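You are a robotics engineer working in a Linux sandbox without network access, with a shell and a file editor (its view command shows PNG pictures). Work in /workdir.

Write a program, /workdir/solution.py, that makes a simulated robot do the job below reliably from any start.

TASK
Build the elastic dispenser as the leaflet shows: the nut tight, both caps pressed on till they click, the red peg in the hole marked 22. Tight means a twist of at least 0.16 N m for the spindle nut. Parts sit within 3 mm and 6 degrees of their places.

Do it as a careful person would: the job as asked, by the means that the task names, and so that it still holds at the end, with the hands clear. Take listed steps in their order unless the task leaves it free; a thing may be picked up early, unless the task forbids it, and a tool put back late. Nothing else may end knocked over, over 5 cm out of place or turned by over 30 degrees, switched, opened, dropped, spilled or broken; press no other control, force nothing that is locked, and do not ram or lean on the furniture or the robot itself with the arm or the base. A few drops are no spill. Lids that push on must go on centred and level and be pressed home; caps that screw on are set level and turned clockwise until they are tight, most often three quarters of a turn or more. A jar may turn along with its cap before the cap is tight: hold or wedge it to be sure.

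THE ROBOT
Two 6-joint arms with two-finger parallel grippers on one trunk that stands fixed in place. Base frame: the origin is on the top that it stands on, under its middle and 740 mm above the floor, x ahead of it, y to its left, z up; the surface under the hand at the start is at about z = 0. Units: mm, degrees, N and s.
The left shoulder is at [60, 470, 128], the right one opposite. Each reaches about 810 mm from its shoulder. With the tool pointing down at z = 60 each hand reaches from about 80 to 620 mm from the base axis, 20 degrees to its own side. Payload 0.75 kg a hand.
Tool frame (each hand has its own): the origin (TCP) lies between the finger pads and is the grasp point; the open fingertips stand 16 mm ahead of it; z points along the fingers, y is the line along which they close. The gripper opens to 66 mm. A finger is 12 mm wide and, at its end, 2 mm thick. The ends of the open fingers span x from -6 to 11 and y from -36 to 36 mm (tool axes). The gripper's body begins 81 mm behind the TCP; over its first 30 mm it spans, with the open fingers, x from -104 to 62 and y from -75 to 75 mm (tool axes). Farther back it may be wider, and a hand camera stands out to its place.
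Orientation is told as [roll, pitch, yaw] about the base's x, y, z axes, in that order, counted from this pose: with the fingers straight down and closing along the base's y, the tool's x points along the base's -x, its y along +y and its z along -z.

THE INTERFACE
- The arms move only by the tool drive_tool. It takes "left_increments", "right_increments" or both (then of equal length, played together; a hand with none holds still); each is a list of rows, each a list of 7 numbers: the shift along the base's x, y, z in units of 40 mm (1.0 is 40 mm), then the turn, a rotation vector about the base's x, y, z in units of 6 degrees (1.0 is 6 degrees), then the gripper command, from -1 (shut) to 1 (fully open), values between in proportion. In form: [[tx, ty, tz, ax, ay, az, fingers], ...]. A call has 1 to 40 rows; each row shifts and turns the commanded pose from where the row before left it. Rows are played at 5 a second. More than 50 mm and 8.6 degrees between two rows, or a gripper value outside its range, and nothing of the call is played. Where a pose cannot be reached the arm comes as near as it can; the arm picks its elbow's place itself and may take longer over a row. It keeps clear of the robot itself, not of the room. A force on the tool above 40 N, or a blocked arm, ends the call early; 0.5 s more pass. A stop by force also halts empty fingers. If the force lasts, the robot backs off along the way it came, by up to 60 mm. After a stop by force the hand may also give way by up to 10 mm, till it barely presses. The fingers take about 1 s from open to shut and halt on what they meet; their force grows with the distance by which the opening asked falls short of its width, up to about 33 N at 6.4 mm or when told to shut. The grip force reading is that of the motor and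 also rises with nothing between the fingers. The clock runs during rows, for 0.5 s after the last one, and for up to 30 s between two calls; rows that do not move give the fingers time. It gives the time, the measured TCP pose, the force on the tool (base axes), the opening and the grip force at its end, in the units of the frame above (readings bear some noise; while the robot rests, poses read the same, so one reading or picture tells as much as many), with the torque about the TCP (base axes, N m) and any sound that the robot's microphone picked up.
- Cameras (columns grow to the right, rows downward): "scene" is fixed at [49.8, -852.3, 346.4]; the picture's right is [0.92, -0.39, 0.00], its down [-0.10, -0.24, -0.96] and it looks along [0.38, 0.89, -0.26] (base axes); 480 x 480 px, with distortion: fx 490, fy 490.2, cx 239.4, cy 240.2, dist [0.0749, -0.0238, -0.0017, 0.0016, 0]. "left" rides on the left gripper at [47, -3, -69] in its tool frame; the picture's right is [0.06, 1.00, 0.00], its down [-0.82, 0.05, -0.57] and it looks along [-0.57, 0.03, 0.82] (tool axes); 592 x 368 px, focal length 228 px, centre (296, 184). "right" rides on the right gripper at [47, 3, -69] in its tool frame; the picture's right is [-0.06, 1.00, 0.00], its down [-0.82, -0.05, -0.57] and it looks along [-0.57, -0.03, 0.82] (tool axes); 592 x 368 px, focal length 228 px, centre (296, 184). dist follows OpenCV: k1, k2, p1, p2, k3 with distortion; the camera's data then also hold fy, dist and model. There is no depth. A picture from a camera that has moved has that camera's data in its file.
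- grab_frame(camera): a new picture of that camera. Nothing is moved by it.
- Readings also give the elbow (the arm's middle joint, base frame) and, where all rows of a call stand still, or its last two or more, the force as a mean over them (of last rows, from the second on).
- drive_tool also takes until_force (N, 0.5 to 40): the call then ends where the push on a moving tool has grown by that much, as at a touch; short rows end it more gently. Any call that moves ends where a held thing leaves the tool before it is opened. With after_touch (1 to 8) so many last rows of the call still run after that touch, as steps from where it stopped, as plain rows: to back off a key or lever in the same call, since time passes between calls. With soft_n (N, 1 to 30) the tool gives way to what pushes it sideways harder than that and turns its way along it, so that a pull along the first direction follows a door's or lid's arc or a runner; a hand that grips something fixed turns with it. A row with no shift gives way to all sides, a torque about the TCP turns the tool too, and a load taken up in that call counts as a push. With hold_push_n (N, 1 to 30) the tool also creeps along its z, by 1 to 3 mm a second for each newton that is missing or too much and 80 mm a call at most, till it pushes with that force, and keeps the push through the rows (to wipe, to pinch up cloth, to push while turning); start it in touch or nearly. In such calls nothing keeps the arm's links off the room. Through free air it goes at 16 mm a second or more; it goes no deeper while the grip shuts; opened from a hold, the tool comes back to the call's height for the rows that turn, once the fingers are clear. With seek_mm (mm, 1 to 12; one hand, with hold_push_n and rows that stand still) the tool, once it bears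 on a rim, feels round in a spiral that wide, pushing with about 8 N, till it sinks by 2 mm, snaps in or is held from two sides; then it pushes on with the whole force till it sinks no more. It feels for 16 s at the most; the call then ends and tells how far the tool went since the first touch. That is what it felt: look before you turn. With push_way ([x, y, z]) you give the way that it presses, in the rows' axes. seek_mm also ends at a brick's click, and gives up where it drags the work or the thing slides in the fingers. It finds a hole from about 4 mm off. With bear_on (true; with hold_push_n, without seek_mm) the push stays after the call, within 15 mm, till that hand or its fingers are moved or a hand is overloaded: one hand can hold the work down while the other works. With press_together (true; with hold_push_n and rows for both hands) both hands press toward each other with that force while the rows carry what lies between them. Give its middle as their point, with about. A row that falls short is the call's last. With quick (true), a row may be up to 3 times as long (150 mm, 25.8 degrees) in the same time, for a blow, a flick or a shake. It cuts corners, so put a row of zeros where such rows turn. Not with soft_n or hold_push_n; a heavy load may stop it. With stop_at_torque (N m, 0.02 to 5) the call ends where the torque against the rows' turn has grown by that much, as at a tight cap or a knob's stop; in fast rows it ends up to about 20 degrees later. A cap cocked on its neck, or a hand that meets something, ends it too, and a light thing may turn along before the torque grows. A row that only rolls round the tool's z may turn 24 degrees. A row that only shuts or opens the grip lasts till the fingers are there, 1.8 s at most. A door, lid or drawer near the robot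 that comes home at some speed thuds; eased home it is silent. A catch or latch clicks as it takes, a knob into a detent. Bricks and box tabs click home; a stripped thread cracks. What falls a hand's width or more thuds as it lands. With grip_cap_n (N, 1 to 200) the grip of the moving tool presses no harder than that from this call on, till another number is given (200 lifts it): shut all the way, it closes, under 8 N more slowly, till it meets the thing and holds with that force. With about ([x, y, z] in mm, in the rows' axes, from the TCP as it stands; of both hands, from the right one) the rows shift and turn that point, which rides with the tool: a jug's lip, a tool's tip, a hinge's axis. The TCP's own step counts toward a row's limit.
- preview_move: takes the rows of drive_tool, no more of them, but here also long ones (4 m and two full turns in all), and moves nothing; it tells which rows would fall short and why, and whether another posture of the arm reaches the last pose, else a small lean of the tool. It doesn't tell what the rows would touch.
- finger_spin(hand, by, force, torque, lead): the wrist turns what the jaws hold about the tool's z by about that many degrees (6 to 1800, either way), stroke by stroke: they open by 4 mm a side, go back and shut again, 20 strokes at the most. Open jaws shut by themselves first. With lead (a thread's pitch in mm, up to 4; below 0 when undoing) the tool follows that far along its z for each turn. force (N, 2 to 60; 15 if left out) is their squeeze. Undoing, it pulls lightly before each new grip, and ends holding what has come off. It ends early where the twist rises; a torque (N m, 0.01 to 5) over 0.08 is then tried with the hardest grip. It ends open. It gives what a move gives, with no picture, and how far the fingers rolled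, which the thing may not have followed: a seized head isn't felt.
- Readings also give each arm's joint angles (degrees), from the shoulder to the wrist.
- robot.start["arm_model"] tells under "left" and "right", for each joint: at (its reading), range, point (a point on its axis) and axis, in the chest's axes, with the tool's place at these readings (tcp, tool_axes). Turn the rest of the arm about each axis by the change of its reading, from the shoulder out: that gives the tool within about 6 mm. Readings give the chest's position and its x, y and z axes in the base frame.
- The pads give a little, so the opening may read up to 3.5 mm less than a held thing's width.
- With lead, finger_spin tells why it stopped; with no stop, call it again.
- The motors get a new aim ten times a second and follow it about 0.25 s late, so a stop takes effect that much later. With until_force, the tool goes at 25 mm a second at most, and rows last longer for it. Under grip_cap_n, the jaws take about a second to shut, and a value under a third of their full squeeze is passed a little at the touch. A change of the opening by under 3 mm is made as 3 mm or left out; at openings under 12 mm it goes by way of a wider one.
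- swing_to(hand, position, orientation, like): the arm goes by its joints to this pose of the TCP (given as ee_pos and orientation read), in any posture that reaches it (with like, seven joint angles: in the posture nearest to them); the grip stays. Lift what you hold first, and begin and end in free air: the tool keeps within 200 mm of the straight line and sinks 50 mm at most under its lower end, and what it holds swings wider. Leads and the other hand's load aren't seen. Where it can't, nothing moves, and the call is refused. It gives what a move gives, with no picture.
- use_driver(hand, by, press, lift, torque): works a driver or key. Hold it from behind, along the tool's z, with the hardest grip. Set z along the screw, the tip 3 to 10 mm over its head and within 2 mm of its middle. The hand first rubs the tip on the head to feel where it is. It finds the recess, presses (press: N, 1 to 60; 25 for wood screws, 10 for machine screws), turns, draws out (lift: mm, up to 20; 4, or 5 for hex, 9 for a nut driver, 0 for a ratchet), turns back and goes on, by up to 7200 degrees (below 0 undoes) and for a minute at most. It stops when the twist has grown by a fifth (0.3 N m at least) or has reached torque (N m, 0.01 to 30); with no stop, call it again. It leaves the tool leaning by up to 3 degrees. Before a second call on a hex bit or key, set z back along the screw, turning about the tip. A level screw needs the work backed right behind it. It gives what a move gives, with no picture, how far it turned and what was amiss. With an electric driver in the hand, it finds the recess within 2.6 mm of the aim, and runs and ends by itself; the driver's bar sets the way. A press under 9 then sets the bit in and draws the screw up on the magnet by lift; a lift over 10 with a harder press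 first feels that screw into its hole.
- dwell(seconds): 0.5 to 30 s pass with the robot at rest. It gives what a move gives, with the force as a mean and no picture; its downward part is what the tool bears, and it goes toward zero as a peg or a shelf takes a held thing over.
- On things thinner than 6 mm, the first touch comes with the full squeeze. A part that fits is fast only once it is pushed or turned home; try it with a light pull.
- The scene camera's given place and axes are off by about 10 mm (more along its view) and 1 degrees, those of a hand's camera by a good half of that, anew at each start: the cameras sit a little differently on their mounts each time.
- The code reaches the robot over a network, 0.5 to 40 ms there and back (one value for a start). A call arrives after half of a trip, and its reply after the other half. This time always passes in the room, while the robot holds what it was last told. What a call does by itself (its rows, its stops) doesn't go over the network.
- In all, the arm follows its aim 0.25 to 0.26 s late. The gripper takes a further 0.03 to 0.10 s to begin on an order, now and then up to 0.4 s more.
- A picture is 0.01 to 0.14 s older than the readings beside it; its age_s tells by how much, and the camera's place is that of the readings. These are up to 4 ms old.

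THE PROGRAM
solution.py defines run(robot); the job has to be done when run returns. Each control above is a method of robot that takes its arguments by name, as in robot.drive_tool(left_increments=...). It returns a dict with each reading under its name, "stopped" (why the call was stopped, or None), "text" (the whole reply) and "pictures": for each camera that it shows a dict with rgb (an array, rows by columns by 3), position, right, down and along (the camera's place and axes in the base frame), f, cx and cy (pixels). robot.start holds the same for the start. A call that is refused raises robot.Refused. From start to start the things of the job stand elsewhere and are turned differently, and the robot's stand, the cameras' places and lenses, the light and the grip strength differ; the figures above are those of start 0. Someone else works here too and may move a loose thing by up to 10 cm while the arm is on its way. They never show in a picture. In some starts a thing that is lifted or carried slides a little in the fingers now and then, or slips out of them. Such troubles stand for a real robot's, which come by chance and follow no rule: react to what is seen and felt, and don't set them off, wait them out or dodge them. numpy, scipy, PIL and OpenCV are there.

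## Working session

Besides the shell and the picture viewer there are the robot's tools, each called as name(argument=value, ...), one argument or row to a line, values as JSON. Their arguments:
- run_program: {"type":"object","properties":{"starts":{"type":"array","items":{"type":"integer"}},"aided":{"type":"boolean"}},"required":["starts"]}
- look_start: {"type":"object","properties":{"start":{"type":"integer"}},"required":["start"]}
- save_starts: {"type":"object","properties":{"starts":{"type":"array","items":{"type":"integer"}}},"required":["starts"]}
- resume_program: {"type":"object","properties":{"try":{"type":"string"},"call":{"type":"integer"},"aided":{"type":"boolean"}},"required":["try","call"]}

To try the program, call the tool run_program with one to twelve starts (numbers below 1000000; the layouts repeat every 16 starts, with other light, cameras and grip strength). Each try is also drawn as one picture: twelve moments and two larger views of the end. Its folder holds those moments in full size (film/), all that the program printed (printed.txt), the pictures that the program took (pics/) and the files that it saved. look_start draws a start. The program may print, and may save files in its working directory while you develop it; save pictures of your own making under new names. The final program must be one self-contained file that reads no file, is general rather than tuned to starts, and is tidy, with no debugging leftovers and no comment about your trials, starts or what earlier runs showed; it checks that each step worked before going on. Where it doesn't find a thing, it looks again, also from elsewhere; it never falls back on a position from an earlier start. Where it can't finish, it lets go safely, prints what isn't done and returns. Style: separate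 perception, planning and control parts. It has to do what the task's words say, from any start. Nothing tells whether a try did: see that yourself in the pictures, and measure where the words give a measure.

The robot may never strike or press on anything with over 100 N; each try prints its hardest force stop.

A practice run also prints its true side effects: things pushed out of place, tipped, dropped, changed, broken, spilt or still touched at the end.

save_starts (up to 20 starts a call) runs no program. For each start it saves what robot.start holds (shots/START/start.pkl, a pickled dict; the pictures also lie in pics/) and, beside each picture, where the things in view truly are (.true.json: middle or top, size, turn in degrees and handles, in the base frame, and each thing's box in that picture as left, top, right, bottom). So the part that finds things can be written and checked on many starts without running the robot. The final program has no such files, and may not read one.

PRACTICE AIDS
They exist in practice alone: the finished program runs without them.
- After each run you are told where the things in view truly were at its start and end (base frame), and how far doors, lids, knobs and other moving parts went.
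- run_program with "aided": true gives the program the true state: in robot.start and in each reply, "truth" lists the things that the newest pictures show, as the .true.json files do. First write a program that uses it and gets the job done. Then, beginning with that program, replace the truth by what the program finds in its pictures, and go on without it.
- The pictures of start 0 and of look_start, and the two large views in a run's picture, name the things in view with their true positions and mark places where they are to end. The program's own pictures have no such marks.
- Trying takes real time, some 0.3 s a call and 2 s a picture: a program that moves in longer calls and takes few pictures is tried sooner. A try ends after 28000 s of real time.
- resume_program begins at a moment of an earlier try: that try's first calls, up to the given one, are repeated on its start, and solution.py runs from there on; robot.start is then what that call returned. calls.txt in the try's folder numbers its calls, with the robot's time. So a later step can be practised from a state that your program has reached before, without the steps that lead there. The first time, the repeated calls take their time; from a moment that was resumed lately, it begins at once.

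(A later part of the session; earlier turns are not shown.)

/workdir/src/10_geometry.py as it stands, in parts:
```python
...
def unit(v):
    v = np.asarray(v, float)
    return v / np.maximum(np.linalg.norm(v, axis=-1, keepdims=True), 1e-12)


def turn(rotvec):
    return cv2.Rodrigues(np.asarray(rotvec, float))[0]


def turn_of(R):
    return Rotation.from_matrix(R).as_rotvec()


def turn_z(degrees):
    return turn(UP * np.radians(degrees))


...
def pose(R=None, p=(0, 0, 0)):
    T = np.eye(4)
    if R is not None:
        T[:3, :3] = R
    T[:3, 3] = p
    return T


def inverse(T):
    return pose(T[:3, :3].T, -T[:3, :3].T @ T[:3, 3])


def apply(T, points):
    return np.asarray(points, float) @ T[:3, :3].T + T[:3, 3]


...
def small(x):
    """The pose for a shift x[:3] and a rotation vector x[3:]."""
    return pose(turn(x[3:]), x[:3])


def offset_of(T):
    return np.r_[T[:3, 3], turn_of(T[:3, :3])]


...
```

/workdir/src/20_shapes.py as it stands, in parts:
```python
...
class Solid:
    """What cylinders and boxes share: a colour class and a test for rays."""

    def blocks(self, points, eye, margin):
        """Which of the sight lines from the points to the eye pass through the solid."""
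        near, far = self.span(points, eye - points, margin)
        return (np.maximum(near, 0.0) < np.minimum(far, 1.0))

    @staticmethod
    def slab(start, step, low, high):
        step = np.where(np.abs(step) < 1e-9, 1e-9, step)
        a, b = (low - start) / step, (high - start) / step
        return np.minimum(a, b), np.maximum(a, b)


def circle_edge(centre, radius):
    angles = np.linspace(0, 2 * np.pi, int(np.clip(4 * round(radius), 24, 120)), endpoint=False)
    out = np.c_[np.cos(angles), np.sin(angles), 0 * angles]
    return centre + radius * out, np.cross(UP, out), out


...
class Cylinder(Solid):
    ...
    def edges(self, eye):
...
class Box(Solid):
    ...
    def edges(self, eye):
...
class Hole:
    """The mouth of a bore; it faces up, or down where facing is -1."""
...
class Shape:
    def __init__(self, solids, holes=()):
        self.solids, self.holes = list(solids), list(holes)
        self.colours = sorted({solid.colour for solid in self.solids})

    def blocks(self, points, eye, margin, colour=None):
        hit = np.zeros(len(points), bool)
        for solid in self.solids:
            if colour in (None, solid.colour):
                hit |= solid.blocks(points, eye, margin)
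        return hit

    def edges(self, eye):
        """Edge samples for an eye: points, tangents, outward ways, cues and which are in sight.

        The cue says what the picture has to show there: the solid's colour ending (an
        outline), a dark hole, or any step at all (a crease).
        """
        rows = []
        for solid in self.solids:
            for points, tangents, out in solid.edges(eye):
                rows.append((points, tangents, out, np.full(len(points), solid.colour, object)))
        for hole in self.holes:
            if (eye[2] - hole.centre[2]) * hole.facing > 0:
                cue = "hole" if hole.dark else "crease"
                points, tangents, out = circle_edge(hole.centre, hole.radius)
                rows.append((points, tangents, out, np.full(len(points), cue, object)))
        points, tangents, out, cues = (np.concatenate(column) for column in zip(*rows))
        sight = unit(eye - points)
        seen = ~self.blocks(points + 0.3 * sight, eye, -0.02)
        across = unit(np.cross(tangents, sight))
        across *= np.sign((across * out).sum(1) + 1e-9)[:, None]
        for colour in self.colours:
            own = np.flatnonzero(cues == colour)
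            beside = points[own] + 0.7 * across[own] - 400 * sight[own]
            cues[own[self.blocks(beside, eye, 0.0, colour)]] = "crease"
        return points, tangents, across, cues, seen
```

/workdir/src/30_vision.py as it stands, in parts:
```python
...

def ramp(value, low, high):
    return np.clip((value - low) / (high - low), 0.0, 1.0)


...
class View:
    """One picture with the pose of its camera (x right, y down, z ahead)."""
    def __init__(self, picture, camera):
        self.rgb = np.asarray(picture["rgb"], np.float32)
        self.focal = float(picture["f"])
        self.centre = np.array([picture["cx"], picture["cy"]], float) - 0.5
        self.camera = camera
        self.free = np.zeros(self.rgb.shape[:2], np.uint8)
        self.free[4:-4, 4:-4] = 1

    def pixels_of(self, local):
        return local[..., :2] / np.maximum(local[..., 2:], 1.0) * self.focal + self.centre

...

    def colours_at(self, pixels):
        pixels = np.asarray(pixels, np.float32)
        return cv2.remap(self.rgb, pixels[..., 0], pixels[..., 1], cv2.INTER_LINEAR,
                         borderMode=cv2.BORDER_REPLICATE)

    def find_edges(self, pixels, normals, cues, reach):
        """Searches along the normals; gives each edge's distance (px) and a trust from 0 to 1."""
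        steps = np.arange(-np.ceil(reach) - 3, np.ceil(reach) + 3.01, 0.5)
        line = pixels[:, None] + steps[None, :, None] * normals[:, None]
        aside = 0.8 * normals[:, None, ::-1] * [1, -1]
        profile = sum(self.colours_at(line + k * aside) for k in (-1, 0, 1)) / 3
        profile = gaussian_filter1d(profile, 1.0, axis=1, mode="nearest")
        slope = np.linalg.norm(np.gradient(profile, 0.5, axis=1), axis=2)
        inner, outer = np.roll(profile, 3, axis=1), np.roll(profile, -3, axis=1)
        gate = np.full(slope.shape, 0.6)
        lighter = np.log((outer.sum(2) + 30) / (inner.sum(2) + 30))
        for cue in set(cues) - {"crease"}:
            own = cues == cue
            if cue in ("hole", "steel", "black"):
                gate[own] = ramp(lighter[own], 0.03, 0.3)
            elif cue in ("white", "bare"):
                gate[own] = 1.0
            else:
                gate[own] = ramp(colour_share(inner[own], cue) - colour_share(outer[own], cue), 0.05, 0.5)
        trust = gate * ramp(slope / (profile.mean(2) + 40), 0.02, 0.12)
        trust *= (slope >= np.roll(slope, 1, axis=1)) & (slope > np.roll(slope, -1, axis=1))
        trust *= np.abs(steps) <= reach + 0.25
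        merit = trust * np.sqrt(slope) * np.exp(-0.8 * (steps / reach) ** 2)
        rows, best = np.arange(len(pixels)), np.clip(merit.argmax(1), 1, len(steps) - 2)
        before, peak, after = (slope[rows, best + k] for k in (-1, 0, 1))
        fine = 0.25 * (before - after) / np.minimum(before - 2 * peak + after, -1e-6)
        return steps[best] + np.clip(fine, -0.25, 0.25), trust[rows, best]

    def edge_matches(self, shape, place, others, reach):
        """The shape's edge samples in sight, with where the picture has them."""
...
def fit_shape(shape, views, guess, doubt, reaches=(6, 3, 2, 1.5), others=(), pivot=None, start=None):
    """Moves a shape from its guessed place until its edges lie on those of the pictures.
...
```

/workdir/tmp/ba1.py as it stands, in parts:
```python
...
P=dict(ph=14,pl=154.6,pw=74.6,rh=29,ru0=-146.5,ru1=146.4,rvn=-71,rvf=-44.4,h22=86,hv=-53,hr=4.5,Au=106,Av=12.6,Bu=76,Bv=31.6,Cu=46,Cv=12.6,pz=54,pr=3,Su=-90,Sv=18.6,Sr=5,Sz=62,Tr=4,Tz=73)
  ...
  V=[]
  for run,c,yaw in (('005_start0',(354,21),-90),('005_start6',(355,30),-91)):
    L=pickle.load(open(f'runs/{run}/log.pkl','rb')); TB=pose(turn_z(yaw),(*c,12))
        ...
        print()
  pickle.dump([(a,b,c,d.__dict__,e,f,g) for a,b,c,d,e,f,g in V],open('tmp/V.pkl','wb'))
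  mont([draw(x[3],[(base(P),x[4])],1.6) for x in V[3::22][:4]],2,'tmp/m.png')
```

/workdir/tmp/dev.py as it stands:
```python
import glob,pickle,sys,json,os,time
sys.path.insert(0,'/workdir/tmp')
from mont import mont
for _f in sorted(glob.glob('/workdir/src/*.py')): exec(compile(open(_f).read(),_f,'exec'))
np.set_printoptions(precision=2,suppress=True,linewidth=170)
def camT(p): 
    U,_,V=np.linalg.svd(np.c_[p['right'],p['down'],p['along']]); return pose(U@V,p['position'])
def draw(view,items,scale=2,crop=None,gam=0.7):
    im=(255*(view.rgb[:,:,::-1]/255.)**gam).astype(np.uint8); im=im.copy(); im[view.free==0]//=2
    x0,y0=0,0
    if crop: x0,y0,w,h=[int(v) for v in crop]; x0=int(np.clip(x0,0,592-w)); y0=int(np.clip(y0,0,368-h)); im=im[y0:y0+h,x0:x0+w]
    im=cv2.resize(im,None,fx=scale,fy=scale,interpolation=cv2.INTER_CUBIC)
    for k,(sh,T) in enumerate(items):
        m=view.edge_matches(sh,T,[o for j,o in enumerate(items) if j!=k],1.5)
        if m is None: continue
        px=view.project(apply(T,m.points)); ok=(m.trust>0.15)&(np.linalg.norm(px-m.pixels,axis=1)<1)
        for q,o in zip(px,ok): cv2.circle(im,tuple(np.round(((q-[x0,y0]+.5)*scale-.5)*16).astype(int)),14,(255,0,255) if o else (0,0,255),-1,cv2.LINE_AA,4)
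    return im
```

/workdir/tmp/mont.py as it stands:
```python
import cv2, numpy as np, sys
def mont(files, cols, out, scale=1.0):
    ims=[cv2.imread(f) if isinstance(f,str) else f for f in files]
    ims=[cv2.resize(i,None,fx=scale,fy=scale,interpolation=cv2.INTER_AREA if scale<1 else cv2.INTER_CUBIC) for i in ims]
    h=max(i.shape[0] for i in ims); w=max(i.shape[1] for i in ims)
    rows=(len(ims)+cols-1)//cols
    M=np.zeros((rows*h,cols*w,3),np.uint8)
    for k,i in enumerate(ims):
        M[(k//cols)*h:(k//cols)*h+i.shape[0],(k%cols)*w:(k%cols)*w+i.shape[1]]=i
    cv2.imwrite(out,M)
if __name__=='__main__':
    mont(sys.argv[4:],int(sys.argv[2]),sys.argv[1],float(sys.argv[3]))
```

View /workdir/tmp/m.png

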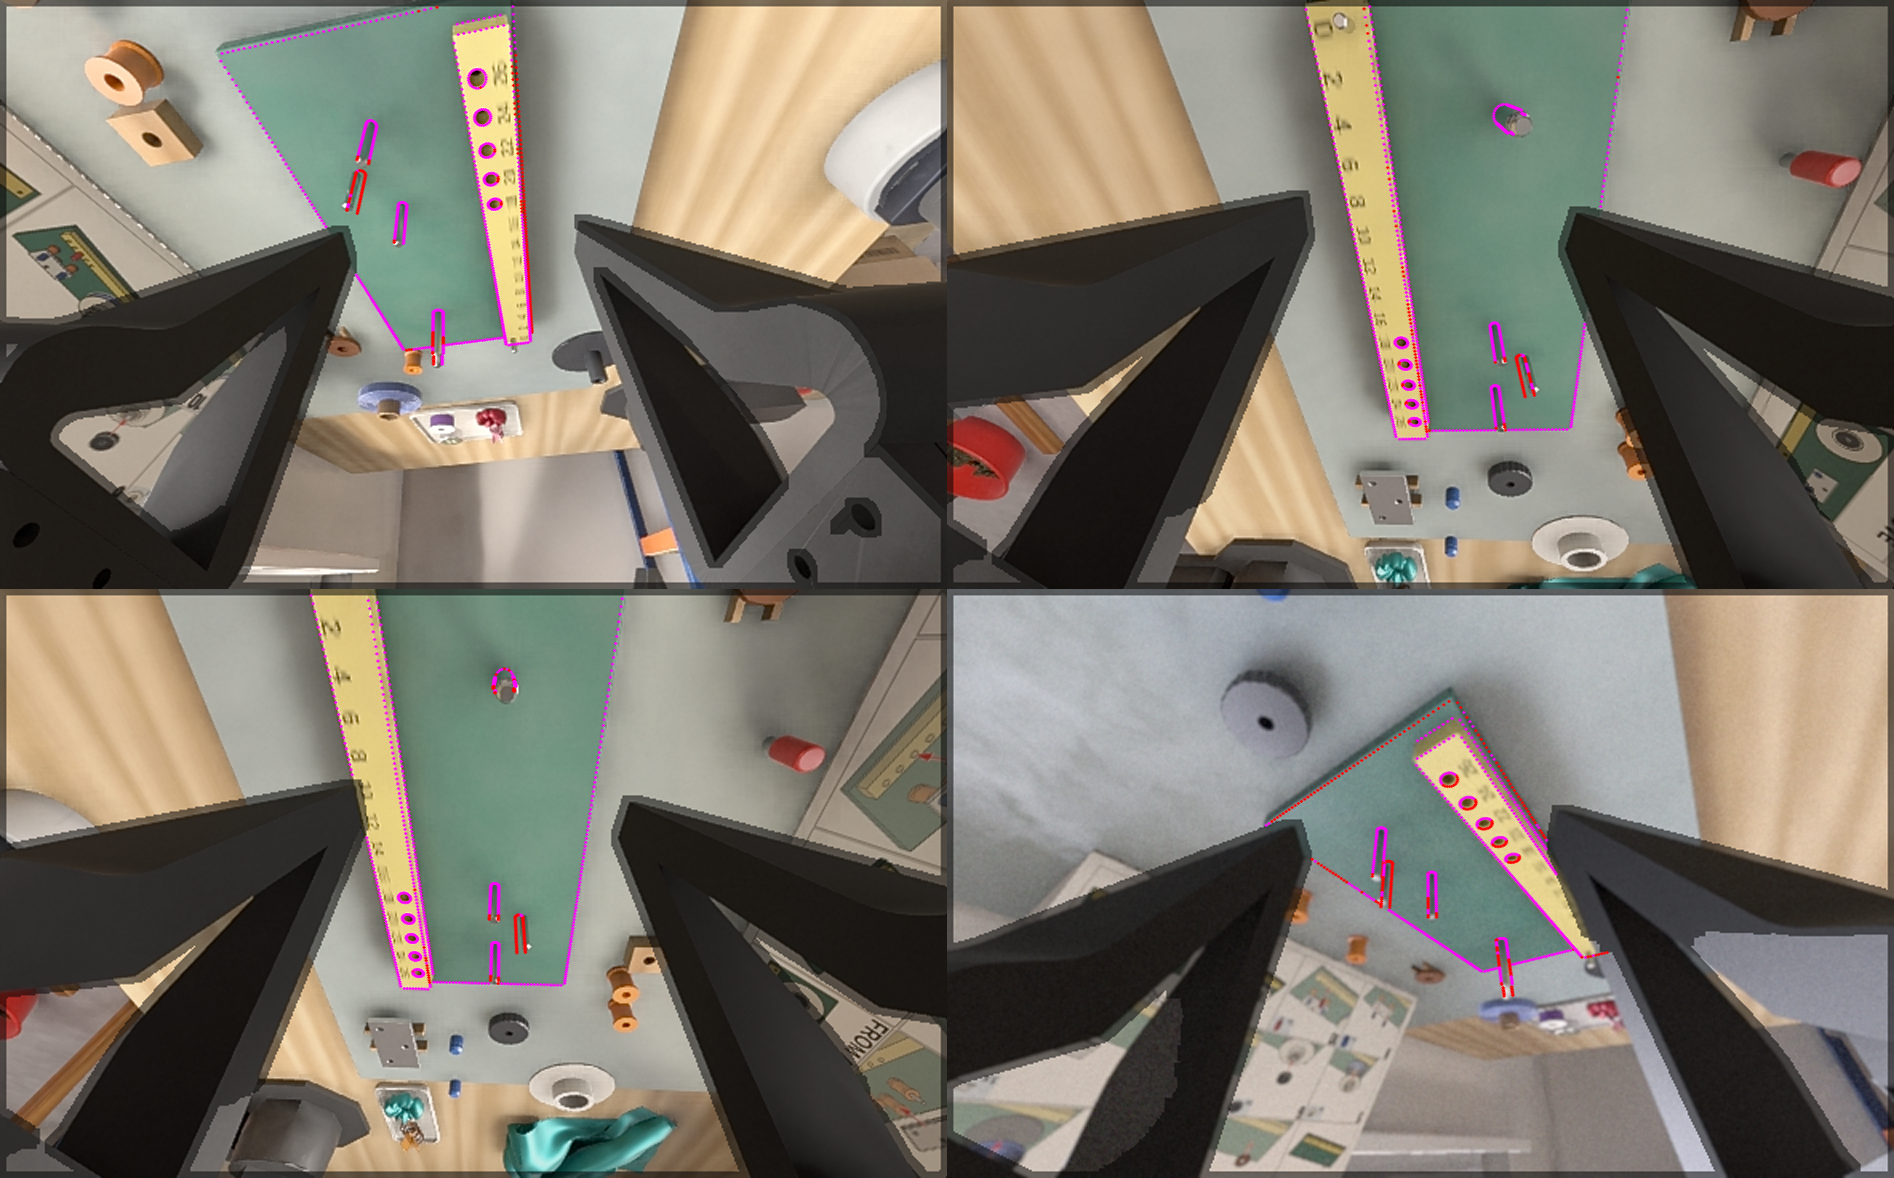

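```bash
cd /workdir; cat > tmp/ba2.py <<'E'
__name__='x'
exec(open('/workdir/tmp/ba1.py').read())
V=[]
for a,b,c,d,e,f,g in pickle.load(open('tmp/V.pkl','rb')):
    v=View.__new__(View); v.__dict__=d; V.append((a,b,c,v,e,f,g))
P['Bv']=34; P['ph']=12
def ba(V,P,shape,free,reaches,intr=True):
  cams=sorted({x[:2] for x in V}); n=len(free)
  for reach in reaches:
    H=np.zeros((n+4*len(cams),)*2); g=np.zeros(len(H)); keep=[]; E=[]
    shs=[shape(dict(P,**{k:P[k]+1e-5})) for k in free]; sh=shape(P)
    for run,h,i,v,TB,*_ in V:
        m=v.edge_matches(sh,TB,[],reach); toc=inverse(v.camera)@TB; eye=inverse(toc)[:3,3]
        pr=lambda pts,T=toc:(v.pixels_of(apply(T,pts))*m.normals).sum(1)
        p0=pr(m.points); e=p0-(m.pixels*m.normals).sum(1)
        J=np.zeros((len(e),len(H)))
        for k,s in enumerate(shs):
            eye_pts=np.concatenate([x[0] for so in s.solids for x in so.edges(eye)]+[circle_edge(ho.centre,ho.radius)[0] for ho in s.holes])
            J[:,k]=(pr(eye_pts[m.index])-p0)/1e-5
        loc=apply(toc,m.points); xy=loc[:,:2]/loc[:,2:]; c=n+4*cams.index((run,h))
        J[:,c]=(xy*m.normals).sum(1); J[:,c+1:c+3]=m.normals; J[:,c+3]=J[:,c]*(xy**2).sum(1)*v.focal
        K=np.stack([(pr(m.points,small(np.eye(6)[k]*1e-5)@toc)-p0)/1e-5 for k in range(6)],1)
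        w=m.trust/(1+(e/(0.3*reach))**2)*np.where(m.cues=='crease',0.3,1)
        A=np.linalg.inv((K.T*w)@K); B=(K.T*w)@J; b=K.T@(w*e)
        H+=(J.T*w)@J-B.T@A@B; g+=J.T@(w*e)-B.T@A@b; keep.append((A,B,b,toc)); E.append(np.c_[e,w])
    D=np.r_[np.full(n,1e-2),np.tile([1e9,1e9,1e9,1e14],len(cams))]
    if intr and reach==reaches[-1]:
        D2=D.copy(); D2[n:]=1e-3; s=-np.linalg.solve(H+np.diag(D2),g); print('intr',np.round(s[n:].reshape(-1,4)*[1,1,1,100],2).tolist())
    s=-np.linalg.solve(H+np.diag(D),g)
    for k,d in zip(free,s): P[k]+=d
    for (A,B,b,toc),x in zip(keep,V): x[3].camera=x[4]@inverse(small(-A@(b+B@s))@toc)
    E=np.concatenate(E); print(reach,'rms',np.sqrt((E[:,0]**2*E[:,1]).sum()/E[:,1].sum()).round(3))
  print({k:round(float(x),2) for k,x in P.items()})
free=[k for k in P if k not in('pz','Sz','Tz','pl')]
ba(V,P,base,free,(4,3,3,2,2,1.5,1.5,1.5))
for r in('005_start0','005_start6'):
  for h in ('left','right'):
    ba([x for x in V if x[:2]==(r,h)],dict(P),base,free,(1.5,1.5),False)
pickle.dump([(a,b,c,d.__dict__,e,f,g) for a,b,c,d,e,f,g in V],open('tmp/V2.pkl','wb'))
E
export OMP_NUM_THREADS=1 OPENBLAS_NUM_THREADS=1; time python3 tmp/ba2.py
```

```text
4 rms 0.655
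3 rms 0.303
3 rms 0.298
2 rms 0.24
2 rms 0.237
intr [[-0.04, -0.04, -0.26, -0.12], [-0.53, 0.51, -0.99, 0.16], [-0.17, -0.07, -0.38, -0.08], [-1.11, -0.2, -0.76, -0.04]]
1.5 rms 0.205
intr [[-0.08, -0.05, -0.29, -0.11], [-0.53, 0.51, -1.0, 0.15], [-0.21, -0.07, -0.41, -0.08], [-1.11, -0.21, -0.79, -0.04]]
1.5 rms 0.203
intr [[-0.1, -0.06, -0.3, -0.11], [-0.53, 0.51, -1.01, 0.15], [-0.22, -0.07, -0.43, -0.08], [-1.11, -0.21, -0.78, -0.04]]
1.5 rms 0.202
{'ph': 13.46, 'pl': 154.6, 'pw': 74.36, 'rh': 27.53, 'ru0': -145.04, 'ru1': 145.61, 'rvn': -70.46, 'rvf': -44.05, 'h22': 85.55, 'hv': -52.22, 'hr': 3.9, 'Au': 105.45, 'Av': 12.75, 'Bu': 75.44, 'Bv': 34.79, 'Cu': 45.37, 'Cv': 12.79, 'pz': 54.0, 'pr': 2.75, 'Su': -89.93, 'Sv': 18.78, 'Sr': 4.85, 'Sz': 62.0, 'Tr': 3.61, 'Tz': 73.0}
1.5 rms 0.174
1.5 rms 0.164
{'ph': 13.44, 'pl': 154.6, 'pw': 74.46, 'rh': 27.56, 'ru0': -144.89, 'ru1': 146.14, 'rvn': -70.61, 'rvf': -44.21, 'h22': 85.98, 'hv': -52.35, 'hr': 3.96, 'Au': 106.09, 'Av': 12.72, 'Bu': 76.07, 'Bv': 34.86, 'Cu': 45.96, 'Cv': 12.79, 'pz': 54.0, 'pr': 2.81, 'Su': -89.62, 'Sv': 18.87, 'Sr': 4.9, 'Sz': 62.0, 'Tr': 3.7, 'Tz': 73.0}
1.5 rms 0.187
1.5 rms 0.167
{'ph': 13.5, 'pl': 154.6, 'pw': 74.56, 'rh': 27.5, 'ru0': -146.13, 'ru1': 145.05, 'rvn': -70.63, 'rvf': -44.18, 'h22': 84.89, 'hv': -52.37, 'hr': 4.03, 'Au': 104.87, 'Av': 12.69, 'Bu': 74.82, 'Bv': 34.75, 'Cu': 44.7, 'Cv': 12.7, 'pz': 54.0, 'pr': 2.81, 'Su': -90.96, 'Sv': 18.8, 'Sr': 4.86, 'Sz': 62.0, 'Tr': 3.8, 'Tz': 73.0}
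1.5 rms 0.176
1.5 rms 0.162
{'ph': 13.5, 'pl': 154.6, 'pw': 74.36, 'rh': 27.5, 'ru0': -144.92, 'ru1': 146.1, 'rvn': -70.48, 'rvf': -44.13, 'h22': 85.93, 'hv': -52.26, 'hr': 4.01, 'Au': 106.0, 'Av': 12.88, 'Bu': 75.95, 'Bv': 34.95, 'Cu': 45.84, 'Cv': 12.93, 'pz': 54.0, 'pr': 2.79, 'Su': -89.68, 'Sv': 18.89, 'Sr': 4.9, 'Sz': 62.0, 'Tr': 3.65, 'Tz': 73.0}
1.5 rms 0.267
1.5 rms 0.225
{'ph': 13.55, 'pl': 154.6, 'pw': 74.64, 'rh': 27.45, 'ru0': -146.67, 'ru1': 145.27, 'rvn': -70.41, 'rvf': -43.57, 'h22': 84.99, 'hv': -51.98, 'hr': 3.7, 'Au': 104.93, 'Av': 13.13, 'Bu': 74.85, 'Bv': 35.2, 'Cu': 44.71, 'Cv': 13.11, 'pz': 54.0, 'pr': 2.66, 'Su': -91.25, 'Sv': 19.08, 'Sr': 4.5, 'Sz': 62.0, 'Tr': 2.91, 'Tz': 73.0}
real	1m55.411s
user	1m44.160s
sys	0m11.185s
```

```bash
cd /workdir; python3 - <<'E'
import re
s=open('src/30_vision.py').read()
s=s.replace('''        profile = sum(self.colours_at(line + k * aside) for k in (-1, 0, 1)) / 3
        profile = gaussian_filter1d(profile, 1.0, axis=1, mode="nearest")
        slope = np.linalg.norm(np.gradient(profile, 0.5, axis=1), axis=2)
''','''        light = sum(self.sample(self.light, line + k * aside) for k in (-1, 0, 1)) / 3
        light = gaussian_filter1d(light, 1.0, axis=1, mode="nearest")
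        slope = np.linalg.norm(np.gradient(light, 0.5, axis=1), axis=2)
        profile = 255 * light ** (1 / GAMMA)
        contrast = np.linalg.norm(np.gradient(profile, 0.5, axis=1), axis=2) / (profile.mean(2) + 40)
''').replace("ramp(slope / (profile.mean(2) + 40), 0.02, 0.12)","ramp(contrast, 0.02, 0.12)").replace("merit = trust * np.sqrt(slope)","merit = trust * np.sqrt(contrast)")
s=s.replace('''    def colours_at(self, pixels):
        pixels = np.asarray(pixels, np.float32)
        return cv2.remap(self.rgb, pixels''','''    @staticmethod
    def sample(image, pixels):
        pixels = np.asarray(pixels, np.float32)
        return cv2.remap(image, pixels''')
s=s.replace('''        self.focal = float''','''        self.light = (self.rgb / 255) ** GAMMA
        self.focal = float''')
s=s.replace("def ramp(","GAMMA = 2.2\n\n\ndef ramp(")
open('src/30_vision.py','w').write(s)
s=open('src/20_shapes.py').read()
s=s.replace('''            cues[own[self.blocks(beside, eye, 0.0, colour)]] = "crease"
''','''            inside = own[self.blocks(beside, eye, 0.0, colour)]
            cues[inside] = "crease"
            if colour in self.rounded:
                seen[inside] = False
''').replace('''    def __init__(self, solids, holes=()):
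        self.solids, self.holes = list(solids), list(holes)
''','''    """Solids and holes; of the colours named as rounded only the outlines count."""

    def __init__(self, solids, holes=(), rounded=()):
        self.solids, self.holes, self.rounded = list(solids), list(holes), rounded
''')
open('src/20_shapes.py','w').write(s)
s=open('tmp/ba2.py').read()
s=s[:s.index("free=[k for")]
s=s.replace("tmp/V.pkl","tmp/V2.pkl")
open('tmp/ba2.py','w').write(s)
E
cat > tmp/ba3.py <<'E'
exec(open('/workdir/tmp/ba2.py').read())
P=dict(ph=13.5,pu0=-154,pu1=154,pv0=-74.3,pv1=74.4,rh=27.5,rb=13.5,ru0=-145,ru1=145,rvn=-70,rvf=-44,h22=85,hv=-52,hr=4.1,Au=105,Av=13,Bu=75,Bv=35,Cu=45,Cv=13,pz=54,pr=3,Su=-90,Sv=19,Sr=5,Sz=62,Tr=4,Tz=73,sb=13.5)
def base(p):
    S=[Box((p['pu0'],p['pv0'],0),(p['pu1'],p['pv1'],p['ph']),'green',foot=False),Box((p['ru0'],p['rvn'],p['rb']),(p['ru1'],p['rvf'],p['rh']),'yellow')]
    S+=[Cylinder(p['pr'],p['sb'],p['pz'],'steel',(p[k+'u'],p[k+'v']),rims='b') for k in 'ABC']
    S+=[Cylinder(p['Sr'],p['sb'],p['Sz'],'steel',(p['Su'],p['Sv']),rims='b'),Cylinder(p['Tr'],p['Sz'],p['Tz'],'steel',(p['Su'],p['Sv']),rims='')]
    return Shape(S,[Hole(p['hr'],p['rh'],(p['h22']+20*k,p['hv'])) for k in range(-2,3)],('green',))
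P.update(ph=13.3,rb=14,sb=14,rh=28)
GAMMA=float(sys.argv[1])
for x in V: x[3].light=(x[3].rgb/255)**GAMMA
free=[k for k in P if k not in('pz','Sz','Tz','Su','Cu','Sv','Cv','rh','pv0')]
for r in('005_start0','005_start6'):
  for h in ('left','right'):
    ba([x for x in V if x[:2]==(r,h)][::2],dict(P),base,free,(3,2,1.5),True)
E
export OMP_NUM_THREADS=1 OPENBLAS_NUM_THREADS=1; python3 tmp/ba3.py 1.5 > tmp/o1 & python3 tmp/ba3.py 2.2 > tmp/o2; wait; grep -v "^[23] " tmp/o1 | tr -d "':"; echo;  grep -v "^[23] " tmp/o2| tr -d "':"
```

```text
intr [[0.07, 0.21, -0.17, 0.03]]
1.5 rms 0.17
{ph 13.19, pu0 -154.98, pu1 154.65, pv0 -74.3, pv1 74.7, rh 28.0, rb 14.05, ru0 -145.16, ru1 145.3, rvn -70.27, rvf -43.93, h22 85.25, hv -52.0, hr 4.01, Au 105.02, Av 12.87, Bu 75.1, Bv 34.94, Cu 45.0, Cv 13.0, pz 54.0, pr 2.81, Su -90.0, Sv 19.0, Sr 4.91, Sz 62.0, Tr 3.69, Tz 73.0, sb 14.12}
intr [[-0.75, 0.07, -0.67, -0.14]]
1.5 rms 0.164
{ph 12.69, pu0 -154.65, pu1 155.2, pv0 -74.3, pv1 75.08, rh 28.0, rb 14.18, ru0 -145.09, ru1 145.05, rvn -70.15, rvf -43.76, h22 85.05, hv -51.9, hr 4.07, Au 105.02, Av 12.97, Bu 75.05, Bv 35.02, Cu 45.0, Cv 13.0, pz 54.0, pr 2.81, Su -90.0, Sv 19.0, Sr 4.84, Sz 62.0, Tr 3.55, Tz 73.0, sb 13.72}
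intr [[-0.3, 0.17, -0.32, -0.03]]
1.5 rms 0.146
{ph 13.02, pu0 -155.04, pu1 154.67, pv0 -74.3, pv1 74.5, rh 28.0, rb 14.22, ru0 -145.11, ru1 145.07, rvn -70.15, rvf -43.88, h22 85.08, hv -51.98, hr 4.07, Au 105.05, Av 12.97, Bu 75.09, Bv 34.98, Cu 45.0, Cv 13.0, pz 54.0, pr 2.81, Su -90.0, Sv 19.0, Sr 4.92, Sz 62.0, Tr 3.71, Tz 73.0, sb 13.9}
intr [[0.3, 0.78, -0.97, 0.54]]
1.5 rms 0.203
{ph 12.92, pu0 -153.51, pu1 155.15, pv0 -74.3, pv1 74.35, rh 28.0, rb 14.56, ru0 -144.92, ru1 145.2, rvn -70.1, rvf -43.51, h22 85.04, hv -51.8, hr 3.84, Au 105.01, Av 13.12, Bu 75.1, Bv 34.98, Cu 45.0, Cv 13.0, pz 54.0, pr 2.7, Su -90.0, Sv 19.0, Sr 4.54, Sz 62.0, Tr 1.72, Tz 73.0, sb 13.73}

intr [[0.14, 0.2, -0.16, 0.03]]
1.5 rms 0.168
{ph 13.21, pu0 -154.98, pu1 154.62, pv0 -74.3, pv1 74.7, rh 28.0, rb 14.09, ru0 -145.11, ru1 145.24, rvn -70.23, rvf -43.96, h22 85.23, hv -51.98, hr 4.09, Au 104.98, Av 12.88, Bu 75.08, Bv 34.94, Cu 45.0, Cv 13.0, pz 54.0, pr 2.84, Su -90.0, Sv 19.0, Sr 4.92, Sz 62.0, Tr 3.7, Tz 73.0, sb 14.12}
intr [[-0.62, 0.04, -0.68, -0.11]]
1.5 rms 0.162
{ph 12.74, pu0 -154.62, pu1 155.19, pv0 -74.3, pv1 75.1, rh 28.0, rb 14.22, ru0 -145.1, ru1 145.02, rvn -70.1, rvf -43.81, h22 85.05, hv -51.89, hr 4.14, Au 105.02, Av 12.96, Bu 75.05, Bv 35.02, Cu 45.0, Cv 13.0, pz 54.0, pr 2.84, Su -90.0, Sv 19.0, Sr 4.87, Sz 62.0, Tr 3.56, Tz 73.0, sb 13.71}
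intr [[-0.27, 0.15, -0.28, -0.03]]
1.5 rms 0.143
{ph 13.09, pu0 -155.02, pu1 154.63, pv0 -74.3, pv1 74.48, rh 28.0, rb 14.26, ru0 -145.07, ru1 145.06, rvn -70.12, rvf -43.88, h22 85.09, hv -51.95, hr 4.13, Au 105.05, Av 12.97, Bu 75.06, Bv 34.98, Cu 45.0, Cv 13.0, pz 54.0, pr 2.84, Su -90.0, Sv 19.0, Sr 4.93, Sz 62.0, Tr 3.71, Tz 73.0, sb 13.93}
intr [[0.34, 0.66, -0.92, 0.53]]
1.5 rms 0.198
{ph 13.12, pu0 -153.48, pu1 155.14, pv0 -74.3, pv1 74.34, rh 28.0, rb 14.46, ru0 -144.73, ru1 145.13, rvn -70.02, rvf -43.77, h22 85.08, hv -51.85, hr 4.06, Au 105.03, Av 13.1, Bu 75.1, Bv 34.98, Cu 45.0, Cv 13.0, pz 54.0, pr 2.81, Su -90.0, Sv 19.0, Sr 4.69, Sz 62.0, Tr 1.73, Tz 73.0, sb 13.6}
```

```bash
cd /workdir; cat > src/21_kit.py <<'E'
# The base's frame lies under its middle; u runs along the rule from 0 to 26, v away from it.
PLATE_TOP = 14.0
RULE_TOP = 28.0
SPINDLE = np.array([-90.0, 19.0, 0.0])
SPINDLE_TOP = 74.0
PINS = np.array([[45.0, 13.0, 0.0], [75.0, 35.0, 0.0], [105.0, 13.0, 0.0]])
PIN_TOP = 55.0
RULE_HOLES = {mark: np.array([10.0 * mark - 135.0, -52.0, 0.0]) for mark in (18, 20, 22, 24, 26)}

BASE = Shape(
    [Box((-154.6, -74.5, 0), (154.6, 74.5, 13.2), "green", foot=False),
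     Box((-145.05, -70.1, PLATE_TOP), (145.05, -43.9, RULE_TOP), "yellow"),
     Cylinder(4.9, PLATE_TOP, 62, "steel", SPINDLE, rims="b"),
     Cylinder(3.7, 62, SPINDLE_TOP, "steel", SPINDLE, rims="", sides=False)]
    + [Cylinder(2.84, PLATE_TOP, PIN_TOP - 2, "steel", pin, rims="b") for pin in PINS],
    [Hole(4.12, RULE_TOP, at) for at in RULE_HOLES.values()], rounded=("green",))


E
cat > tmp/arm0.py <<'E'
exec(open('/workdir/tmp/dev.py').read())
out=[]
for run,h,i,d,TB,r,read in pickle.load(open('tmp/V2.pkl','rb')):
    v=View.__new__(View); v.__dict__=d; v.light=(v.rgb/255)**GAMMA
    f=fit_shape(BASE,[v],TB,[10,10,10,4,4,4],(3,2,1.5),pivot=v.camera)
    out.append((run,h,i,TB@inverse(f.place)@v.camera,r,read,f))
pickle.dump([o[:6]+(tuple(o[6]),) for o in out],open('tmp/C.pkl','wb'))
print(np.median([o[6].spread*[1,1,1,57,57,57] for o in out],0), np.median([o[6].support for o in out]))
E
python3 tmp/arm0.py
cat > tmp/arm1.py <<'E'
exec(open('/workdir/tmp/dev.py').read())
C=pickle.load(open('tmp/C.pkl','rb'))
R0=np.diag([-1.,1,-1])
def readT(r,h): return pose(Rotation.from_euler('xyz',r[h+'_orientation'],degrees=True).as_matrix()@R0,r[h+'_ee_pos'])
def fk(q,h):
    s=1 if h=='right' else -1
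    T=pose(turn_z(s*q[0]),(60,-470*s,128)); F=[T]
    for ax,a,off in ((1,q[1],(0,0,0)),(1,q[2]-90,(60,0,300)),(0,q[3]*s,(200,0,0)),(1,q[4],(100,0,0)),(0,q[5]*s,(0,0,0))):
        T=T@pose(turn(np.eye(3)[ax]*np.radians(a)),off); F.append(T)
    return T@pose(np.array([[0,0,1],[0,1,0],[-1,0,0.]]),(199.7,0,0)),F
if __name__=='__main__':
  for run,h,i,T,r,read,f in C[::9]:
    q=np.array(r[h+'_joint angles'])[[0,1,3,4,5,6]]
    k=np.array([1,1,1,57.3,57.3,57.3]); k[:3]=1
    print(h,q,'fk-read',offset_of(inverse(readT(r,h))@fk(q,h)[0])*k,'cam',offset_of(inverse(read)@T)*k)
E
python3 tmp/arm1.py
```

```text
[0.59 0.56 0.26 0.12 0.12 0.1 ] 0.8579881656804734
right [58.4 23.6 62.6  8.9 94.7 -0.1] fk-read [-0.15  0.17 -0.06  0.02  0.05 -0.12] cam [11.56  2.09 -1.91 -3.36 -0.77 -5.65]
right [ 47.7   1.  104.1  10.3  63.8 -40.3] fk-read [-0.7  -0.45 -0.01 -0.02 -0.07 -0.15] cam [ 4.08  7.36 -3.83 -0.4  -0.2  -7.73]
right [ 35.5 -13.7 121.4  22.6  59.3 -51.8] fk-read [ 0.06 -0.01  0.36 -0.06  0.09 -0.02] cam [ 2.09  4.31 -6.87  0.65  0.1  -7.74]
left [ 53.7  29.3  57.6  -7.3  98.5 -50.7] fk-read [-0.77  0.03  0.72  0.09  0.03  0.12] cam [ 0.78 -4.66 -1.37 -0.92 -2.49 -3.6 ]
left [ 48.1  25.8  70.3   1.5  91.3 -19.9] fk-read [-0.46 -0.14  0.12  0.04 -0.05  0.06] cam [ 4.5   2.52 -1.36  1.09 -2.24 -3.77]
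left [64.8 27.1 74.1 -6.6 79.8 16.2] fk-read [-0.33 -0.42 -0.01 -0.01  0.01  0.07] cam [ 6.65  5.14  1.14  2.76 -0.6  -3.39]
right [57.9 24.2 67.9  4.2 82.5 57.7] fk-read [-0.15  0.28 -0.24  0.   -0.03  0.01] cam [ 1.04  0.4  -5.09  0.96  1.09  3.39]
right [55.2 16.6 71.9 -3.2 89.8 -7.1] fk-read [-0.31 -0.05  0.4  -0.02  0.1  -0.11] cam [ 1.73 -1.56 -1.52 -2.74  0.93  2.88]
right [ 82.   10.3  94.1 -21.6  61.5  76.3] fk-read [ 0.18  0.27  0.08  0.07  0.07 -0.16] cam [ 3.22  1.35 -6.72  1.79 -0.34  3.78]
left [ 54.2  27.7  53.5   6.5 105.2   0.9] fk-read [-0.42  0.06  0.26 -0.04  0.11 -0.  ] cam [-1.6  -0.59  5.07 -0.89  1.25  0.46]
left [ 60.6  -2.4 117.3  -5.7  42.6  29.2] fk-read [-0.07 -0.07  0.31  0.01  0.07  0.03] cam [-2.28 -0.99  2.92 -0.67  0.28  0.43]
left [64.5 25.8 75.5 -5.8 79.6 16.3] fk-read [-0.31 -0.49  0.35  0.07  0.02  0.03] cam [-1.65  0.35  3.88 -0.77  0.75  0.44]
```

```bash
cd /workdir; cat > tmp/arm2.py <<'E'
__name__='x'
exec(open('/workdir/tmp/arm1.py').read())
def cam0(h):
    s=1 if h=='left' else -1
    al=unit([-0.574,0.0345*s,0.818]); ri=np.array([0.06*s,0.998,0]); ri=unit(ri-al*(al@ri))
    return pose(np.c_[ri,np.cross(al,ri),al],[47,-3*s,-68.5])
def ik(T,q,h):
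    return least_squares(lambda q:offset_of(inverse(T)@fk(q,h)[0])*[1,1,1,200,200,200],q).x
def grav(q,h):
    T,F=fk(q,h); s=1 if h=='right' else -1
    ax=[F[0][:3,2]*s,F[1][:3,1],F[2][:3,1],F[3][:3,0]*s,F[4][:3,1],F[5][:3,0]*s]
    M=[(1,.8,apply(F[1],[10,0,200])),(2,.35,apply(F[2],[110,0,0])),(3,.4,apply(F[3],[50,0,0])),(4,.12,apply(F[4],[45,0,0])),(5,.65,apply(T,[-10,0,-115]))]
    return np.array([sum(ax[j]@np.cross(c-F[j][:3,3],[0,0,-9.81*m]) for k,m,c in M if k>=j) for j in range(6)])/1000
D={}
for run,h,i,T,r,read,f in C:
    q=np.array(r[h+'_joint angles'])[[0,1,3,4,5,6]]; Tr=readT(r,h); Tr[:3,:3]=read[:3,:3]@cam0(h)[:3,:3].T
    q2=ik(readT(r,h),q,h); qc=ik(pose(r['cmd'][1]@R0,r['cmd'][0]),q,h)
    D.setdefault((run,h),[]).append((q2,qc-q2,grav(q2,h),T,f[4],q))
for (run,h),d in D.items():
    print(run,h)
    if run=='005_start0': print('q2-q',np.std([x[0]-x[5] for x in d],0)); print(np.array([np.r_[x[1],x[2]] for x in d[:14]]))
    for mode in range(4):
        def res(x):
            o=[]
            for q,e,g,T,W,q0 in d:
                qq=q+x[:6]+(mode>0)*x[18:24]*g+(mode>1)*x[24:30]*np.tanh(g/.1)+(mode>2)*x[30:36]*np.tanh((e-em)/.1)
                P=small(x[12:18]*[1,1,1,.0175,.0175,.0175])@fk(qq,h)[0]@cam0(h)@small(x[6:12]*[1,1,1,.0175,.0175,.0175])
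                o+=list(offset_of(inverse(T)@P)*[1,1,1,57.3*4,57.3*4,57.3*4])
            return np.r_[o,x/np.r_[[3]*6,[4]*3,[.6]*3,.5,.5,.1,.02,.02,.3,[2]*18]*.5]
        em=np.median([x[1] for x in d],0)
        s=least_squares(res,np.zeros(36),loss='soft_l1'); e=s.fun[:-36].reshape(-1,6)/[1,1,1,4,4,4]
        print(mode,'rms',e.std(0),end=' ')
        print('off',s.x[:6],'mnt',s.x[6:12]) 
        if mode: print('     ',s.x[18:24],s.x[24:30],s.x[30:36])
E
python3 tmp/arm2.py
```

```text
005_start0 right
q2-q [0.04 0.05 0.07 0.06 0.06 0.06]
[[ 0.3   0.07  0.03 -1.21 -0.74  0.01  0.    6.98  3.67 -0.09  0.05  0.01]
 [-0.03 -0.49 -0.38 -0.22  0.23  0.26  0.    6.91  3.71  0.01  0.09  0.01]
 [ 0.61 -1.    0.58 -1.44 -1.38  0.47  0.    5.5   3.73 -0.19  0.13  0.01]
 [ 0.9  -1.03  0.71 -1.32 -1.67  0.46  0.    5.5   3.73 -0.19  0.13  0.01]
 [ 0.81  0.41 -0.44 -1.32 -0.38  0.81  0.    5.86  3.76 -0.07  0.14  0.01]
 [ 0.42 -1.4   2.23 -0.91 -3.25 -0.94  0.    7.31  3.59 -0.27  0.    0.  ]
 [ 0.87 -2.62  2.62 -1.41 -3.35  0.59  0.    7.23  3.69 -0.21  0.07  0.  ]
 [ 0.49 -1.05  1.68 -0.98 -2.97  0.52  0.    7.1   3.7  -0.2   0.08 -0.  ]
 [ 0.99 -1.43  1.24 -1.41 -1.62  1.23  0.    6.57  3.67 -0.02  0.05 -0.  ]
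 [ 0.98 -0.79  1.06 -1.17 -2.15  1.32  0.    4.73  3.66 -0.13  0.16  0.  ]
 [ 1.14  0.2   0.03 -1.34 -0.77  1.13  0.    6.22  3.71  0.03  0.08 -0.  ]
 [ 0.76 -0.27  0.61 -1.39 -1.79  0.51  0.    7.53  3.71 -0.07  0.09  0.  ]
 [ 0.65 -1.48  0.77 -1.36 -1.43  0.93  0.    7.62  3.7  -0.07  0.08  0.  ]
 [ 0.55  0.05 -1.11 -0.59  0.47  0.65  0.    7.47  3.68  0.02  0.06  0.  ]]
0 rms [0.66 0.72 0.3  0.16 0.11 0.11] off [ 2.45  0.21 -0.11 -3.98 -3.75 -2.74] mnt [ 3.36  2.71 -9.54  0.42  0.07 -0.15]
1 rms [0.66 0.7  0.31 0.15 0.1  0.11] off [ 2.47  0.31 -1.12 -3.97 -3.73 -2.76] mnt [ 3.31  2.76 -9.36  0.37  0.07 -0.15]
      [-0.   -0.01  0.26  0.35  0.4   0.44] [0. 0. 0. 0. 0. 0.] [0. 0. 0. 0. 0. 0.]
2 rms [0.67 0.71 0.31 0.14 0.1  0.11] off [ 2.47  0.21 -0.74 -3.97 -3.74 -2.77] mnt [ 3.3   2.72 -9.31  0.37  0.07 -0.15]
      [-0.   -0.01  0.24  0.63  0.28  0.03] [-0.    0.09 -0.33 -0.05  0.04  0.33] [0. 0. 0. 0. 0. 0.]
3 rms [0.63 0.66 0.35 0.13 0.11 0.1 ] off [ 2.46  0.19 -0.87 -3.99 -3.74 -2.8 ] mnt [ 3.33  2.78 -9.07  0.38  0.11 -0.12]
      [-0.   -0.01  0.3   0.6   0.18  0.04] [-0.    0.08 -0.38 -0.04  0.05  0.38] [-0.05  0.02  0.02 -0.04  0.05 -0.02]
005_start0 left
q2-q [0.04 0.06 0.07 0.05 0.06 0.05]
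[[ 0.48 -0.46  0.42 -1.39 -1.47  0.3   0.    7.26  3.62 -0.01 -0.    0.  ]
 [ 0.32 -0.47  0.78 -1.2  -1.64  0.96  0.    7.26  3.62 -0.01 -0.    0.  ]
 [-0.34 -1.    0.15  0.54 -0.01  0.16  0.    6.64  3.54 -0.   -0.02 -0.  ]
 [ 0.64 -1.08  1.18 -1.21 -1.81  0.56  0.    7.4   3.6   0.03 -0.01 -0.  ]
 [ 0.75 -1.51  0.38 -0.86 -0.54  0.45  0.    7.43  3.56 -0.07 -0.    0.01]
 [ 0.92 -1.2   2.01 -1.34 -2.44  0.23  0.    8.4   3.55 -0.03 -0.07  0.01]
 [ 0.31 -2.55  2.06 -1.   -1.94  0.65  0.    8.48  3.54 -0.02 -0.08  0.01]
 [ 0.43 -1.35  0.61 -0.95 -0.92  1.2   0.    6.99  3.48 -0.07 -0.04  0.01]
 [ 0.99 -0.93  1.28 -1.36 -2.36  0.6   0.    7.37  3.65 -0.06  0.04 -0.  ]
 [ 0.69 -0.48 -0.36 -0.44  0.13  1.05  0.    6.07  3.56  0.01  0.12  0.01]
 [ 0.8   0.18 -0.77 -1.07 -0.08  0.23  0.    7.87  3.64 -0.03  0.03  0.  ]
 [ 0.7  -1.64  0.64 -0.93 -0.79  0.9   0.    7.99  3.63 -0.03  0.02  0.  ]
 [ 0.42 -1.69  1.   -0.82 -0.82  0.34  0.    7.09  3.59 -0.04 -0.02  0.  ]
 [ 0.16  1.04 -1.19 -0.59  0.33  0.79  0.    4.87  3.58 -0.01  0.2   0.01]]
0 rms [0.69 1.19 0.56 0.16 0.15 0.08] off [-2.08 -0.09 -0.21  2.95  2.34  0.66] mnt [-3.47  4.62  3.31 -0.12 -0.33 -0.19]
1 rms [0.59 1.15 0.53 0.16 0.14 0.08] off [-2.06  0.25  2.16  2.97  2.37  0.62] mnt [-3.38  4.76  3.35 -0.14 -0.34 -0.19]
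      [ 0.   -0.04 -0.68  0.41  0.45  0.33] [0. 0. 0. 0. 0. 0.] [0. 0. 0. 0. 0. 0.]
2 rms [0.57 1.17 0.51 0.15 0.14 0.07] off [-2.05  0.2   1.6   2.96  2.36  0.59] mnt [-3.4   4.88  3.27 -0.15 -0.36 -0.2 ]
      [-0.   -0.04 -0.72 -0.58 -0.85  0.03] [0.   0.09 0.7  0.2  0.24 0.3 ] [0. 0. 0. 0. 0. 0.]
3 rms [0.57 1.07 0.51 0.16 0.13 0.08] off [-2.06  0.2   1.81  2.95  2.29  0.58] mnt [-3.41  5.06  2.97 -0.16 -0.36 -0.2 ]
      [ 0.   -0.04 -0.78 -0.71 -0.82  0.02] [-0.    0.09  0.79  0.19  0.23  0.24] [ 0.02  0.05  0.09  0.03  0.08 -0.01]
005_start6 right
0 rms [0.63 0.47 0.37 0.08 0.12 0.11] off [-0.17 -0.05 -0.35  2.88 -1.78  1.13] mnt [-0.96 -0.94 -0.23 -0.34 -0.33 -0.15]
1 rms [0.61 0.5  0.38 0.07 0.12 0.11] off [-0.14  0.11 -0.9   2.88 -1.79  1.12] mnt [-0.97 -0.83 -0.23 -0.36 -0.32 -0.14]
      [ 0.   -0.02  0.13  0.04  0.29  0.8 ] [0. 0. 0. 0. 0. 0.] [0. 0. 0. 0. 0. 0.]
2 rms [0.61 0.5  0.38 0.07 0.12 0.1 ] off [-0.15  0.07 -0.71  2.88 -1.76  1.11] mnt [-0.99 -0.89 -0.19 -0.35 -0.33 -0.15]
      [-0.   -0.01  0.16  0.4   0.58  0.06] [ 0.    0.03 -0.31 -0.07 -0.07  0.61] [0. 0. 0. 0. 0. 0.]
3 rms [0.59 0.46 0.37 0.07 0.12 0.1 ] off [-0.15  0.04 -0.53  2.87 -1.74  1.12] mnt [-0.99 -0.94  0.02 -0.36 -0.31 -0.14]
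      [-0.   -0.01  0.09  0.37  0.71  0.06] [-0.    0.02 -0.23 -0.06 -0.08  0.62] [-0.02  0.01  0.05 -0.    0.05  0.  ]
005_start6 left
0 rms [0.58 0.5  0.47 0.1  0.12 0.08] off [ 0.55  0.23 -0.22 -0.6  -1.04  0.14] mnt [3.45 0.21 1.46 0.43 0.6  0.31]
1 rms [0.53 0.48 0.46 0.11 0.11 0.08] off [ 0.6   0.56  0.75 -0.61 -1.07  0.11] mnt [3.53 0.45 1.15 0.45 0.58 0.29]
      [-0.   -0.03 -0.3  -0.37  0.1   0.2 ] [0. 0. 0. 0. 0. 0.] [0. 0. 0. 0. 0. 0.]
2 rms [0.51 0.5  0.44 0.1  0.11 0.08] off [ 0.59  0.4   0.6  -0.63 -1.07  0.09] mnt [3.5  0.52 1.15 0.43 0.56 0.29]
      [-0.   -0.03 -0.33 -1.6  -0.24  0.02] [0.   0.18 0.26 0.23 0.09 0.2 ] [0. 0. 0. 0. 0. 0.]
3 rms [0.49 0.49 0.41 0.1  0.11 0.07] off [ 0.6   0.43  0.68 -0.63 -1.08  0.06] mnt [3.55 0.42 0.99 0.44 0.56 0.29]
      [ 0.   -0.03 -0.38 -1.79 -0.38  0.02] [0.   0.19 0.3  0.26 0.13 0.24] [ 0.03  0.01  0.01 -0.01 -0.01  0.02]
```

```bash
cd /workdir; cat > solution.py <<'E'
import sys
__name__0=__name__
import os; _cwd=os.getcwd(); os.chdir('/workdir')
G={'__name__':'x'}; exec(open('/workdir/tmp/arm1.py').read(),G); os.chdir(_cwd)
globals().update({k:v for k,v in G.items() if not k.startswith('__')})
def ik(T,q,h):
    return least_squares(lambda q:offset_of(inverse(T)@fk(q,h)[0])*[1,1,1,200,200,200],q).x
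def run(robot):
    st=robot.start; LOG=[]
    cmd={h:readT(st,h) for h in('left','right')}
    def goq(h,q,still=1,n=None):
        T=fk(q,h)[0]; d=T[:3,3]-cmd[h][:3,3]; w=np.degrees(turn_of(T[:3,:3]@cmd[h][:3,:3].T))
        n=n or int(max(np.linalg.norm(d)/30,np.linalg.norm(w)/6))+1
        r=robot.drive_tool(**{h+'_increments':[list(d/n/40)+list(w/n/6)+[1]]*n+[[0]*6+[1]]*still})
        cmd[h]=T; qm=ik(readT(r,h),q,h); LOG.append((h,np.array(q),qm,r[h+'_contact_force'],r[h+'_wrist_torque']))
    for h in('right','left'):
        for q0 in ([50,25,65,0,80,0],[20,-5,110,0,70,0]):
            q0=np.array(q0,float); goq(h,q0)
            sg=np.array([1,1,-1,1,1,1])
            for a in (3,-3,-2.5,-2,-1.5,-1,-0.5,0,0.5,1,0.5,0,-.5,-1,-1.5): goq(h,q0+sg*a)
            goq(h,q0+sg*-1.5,still=15)
    pickle.dump(LOG,open('log.pkl','wb'))
E
```

```text
(no output)
```

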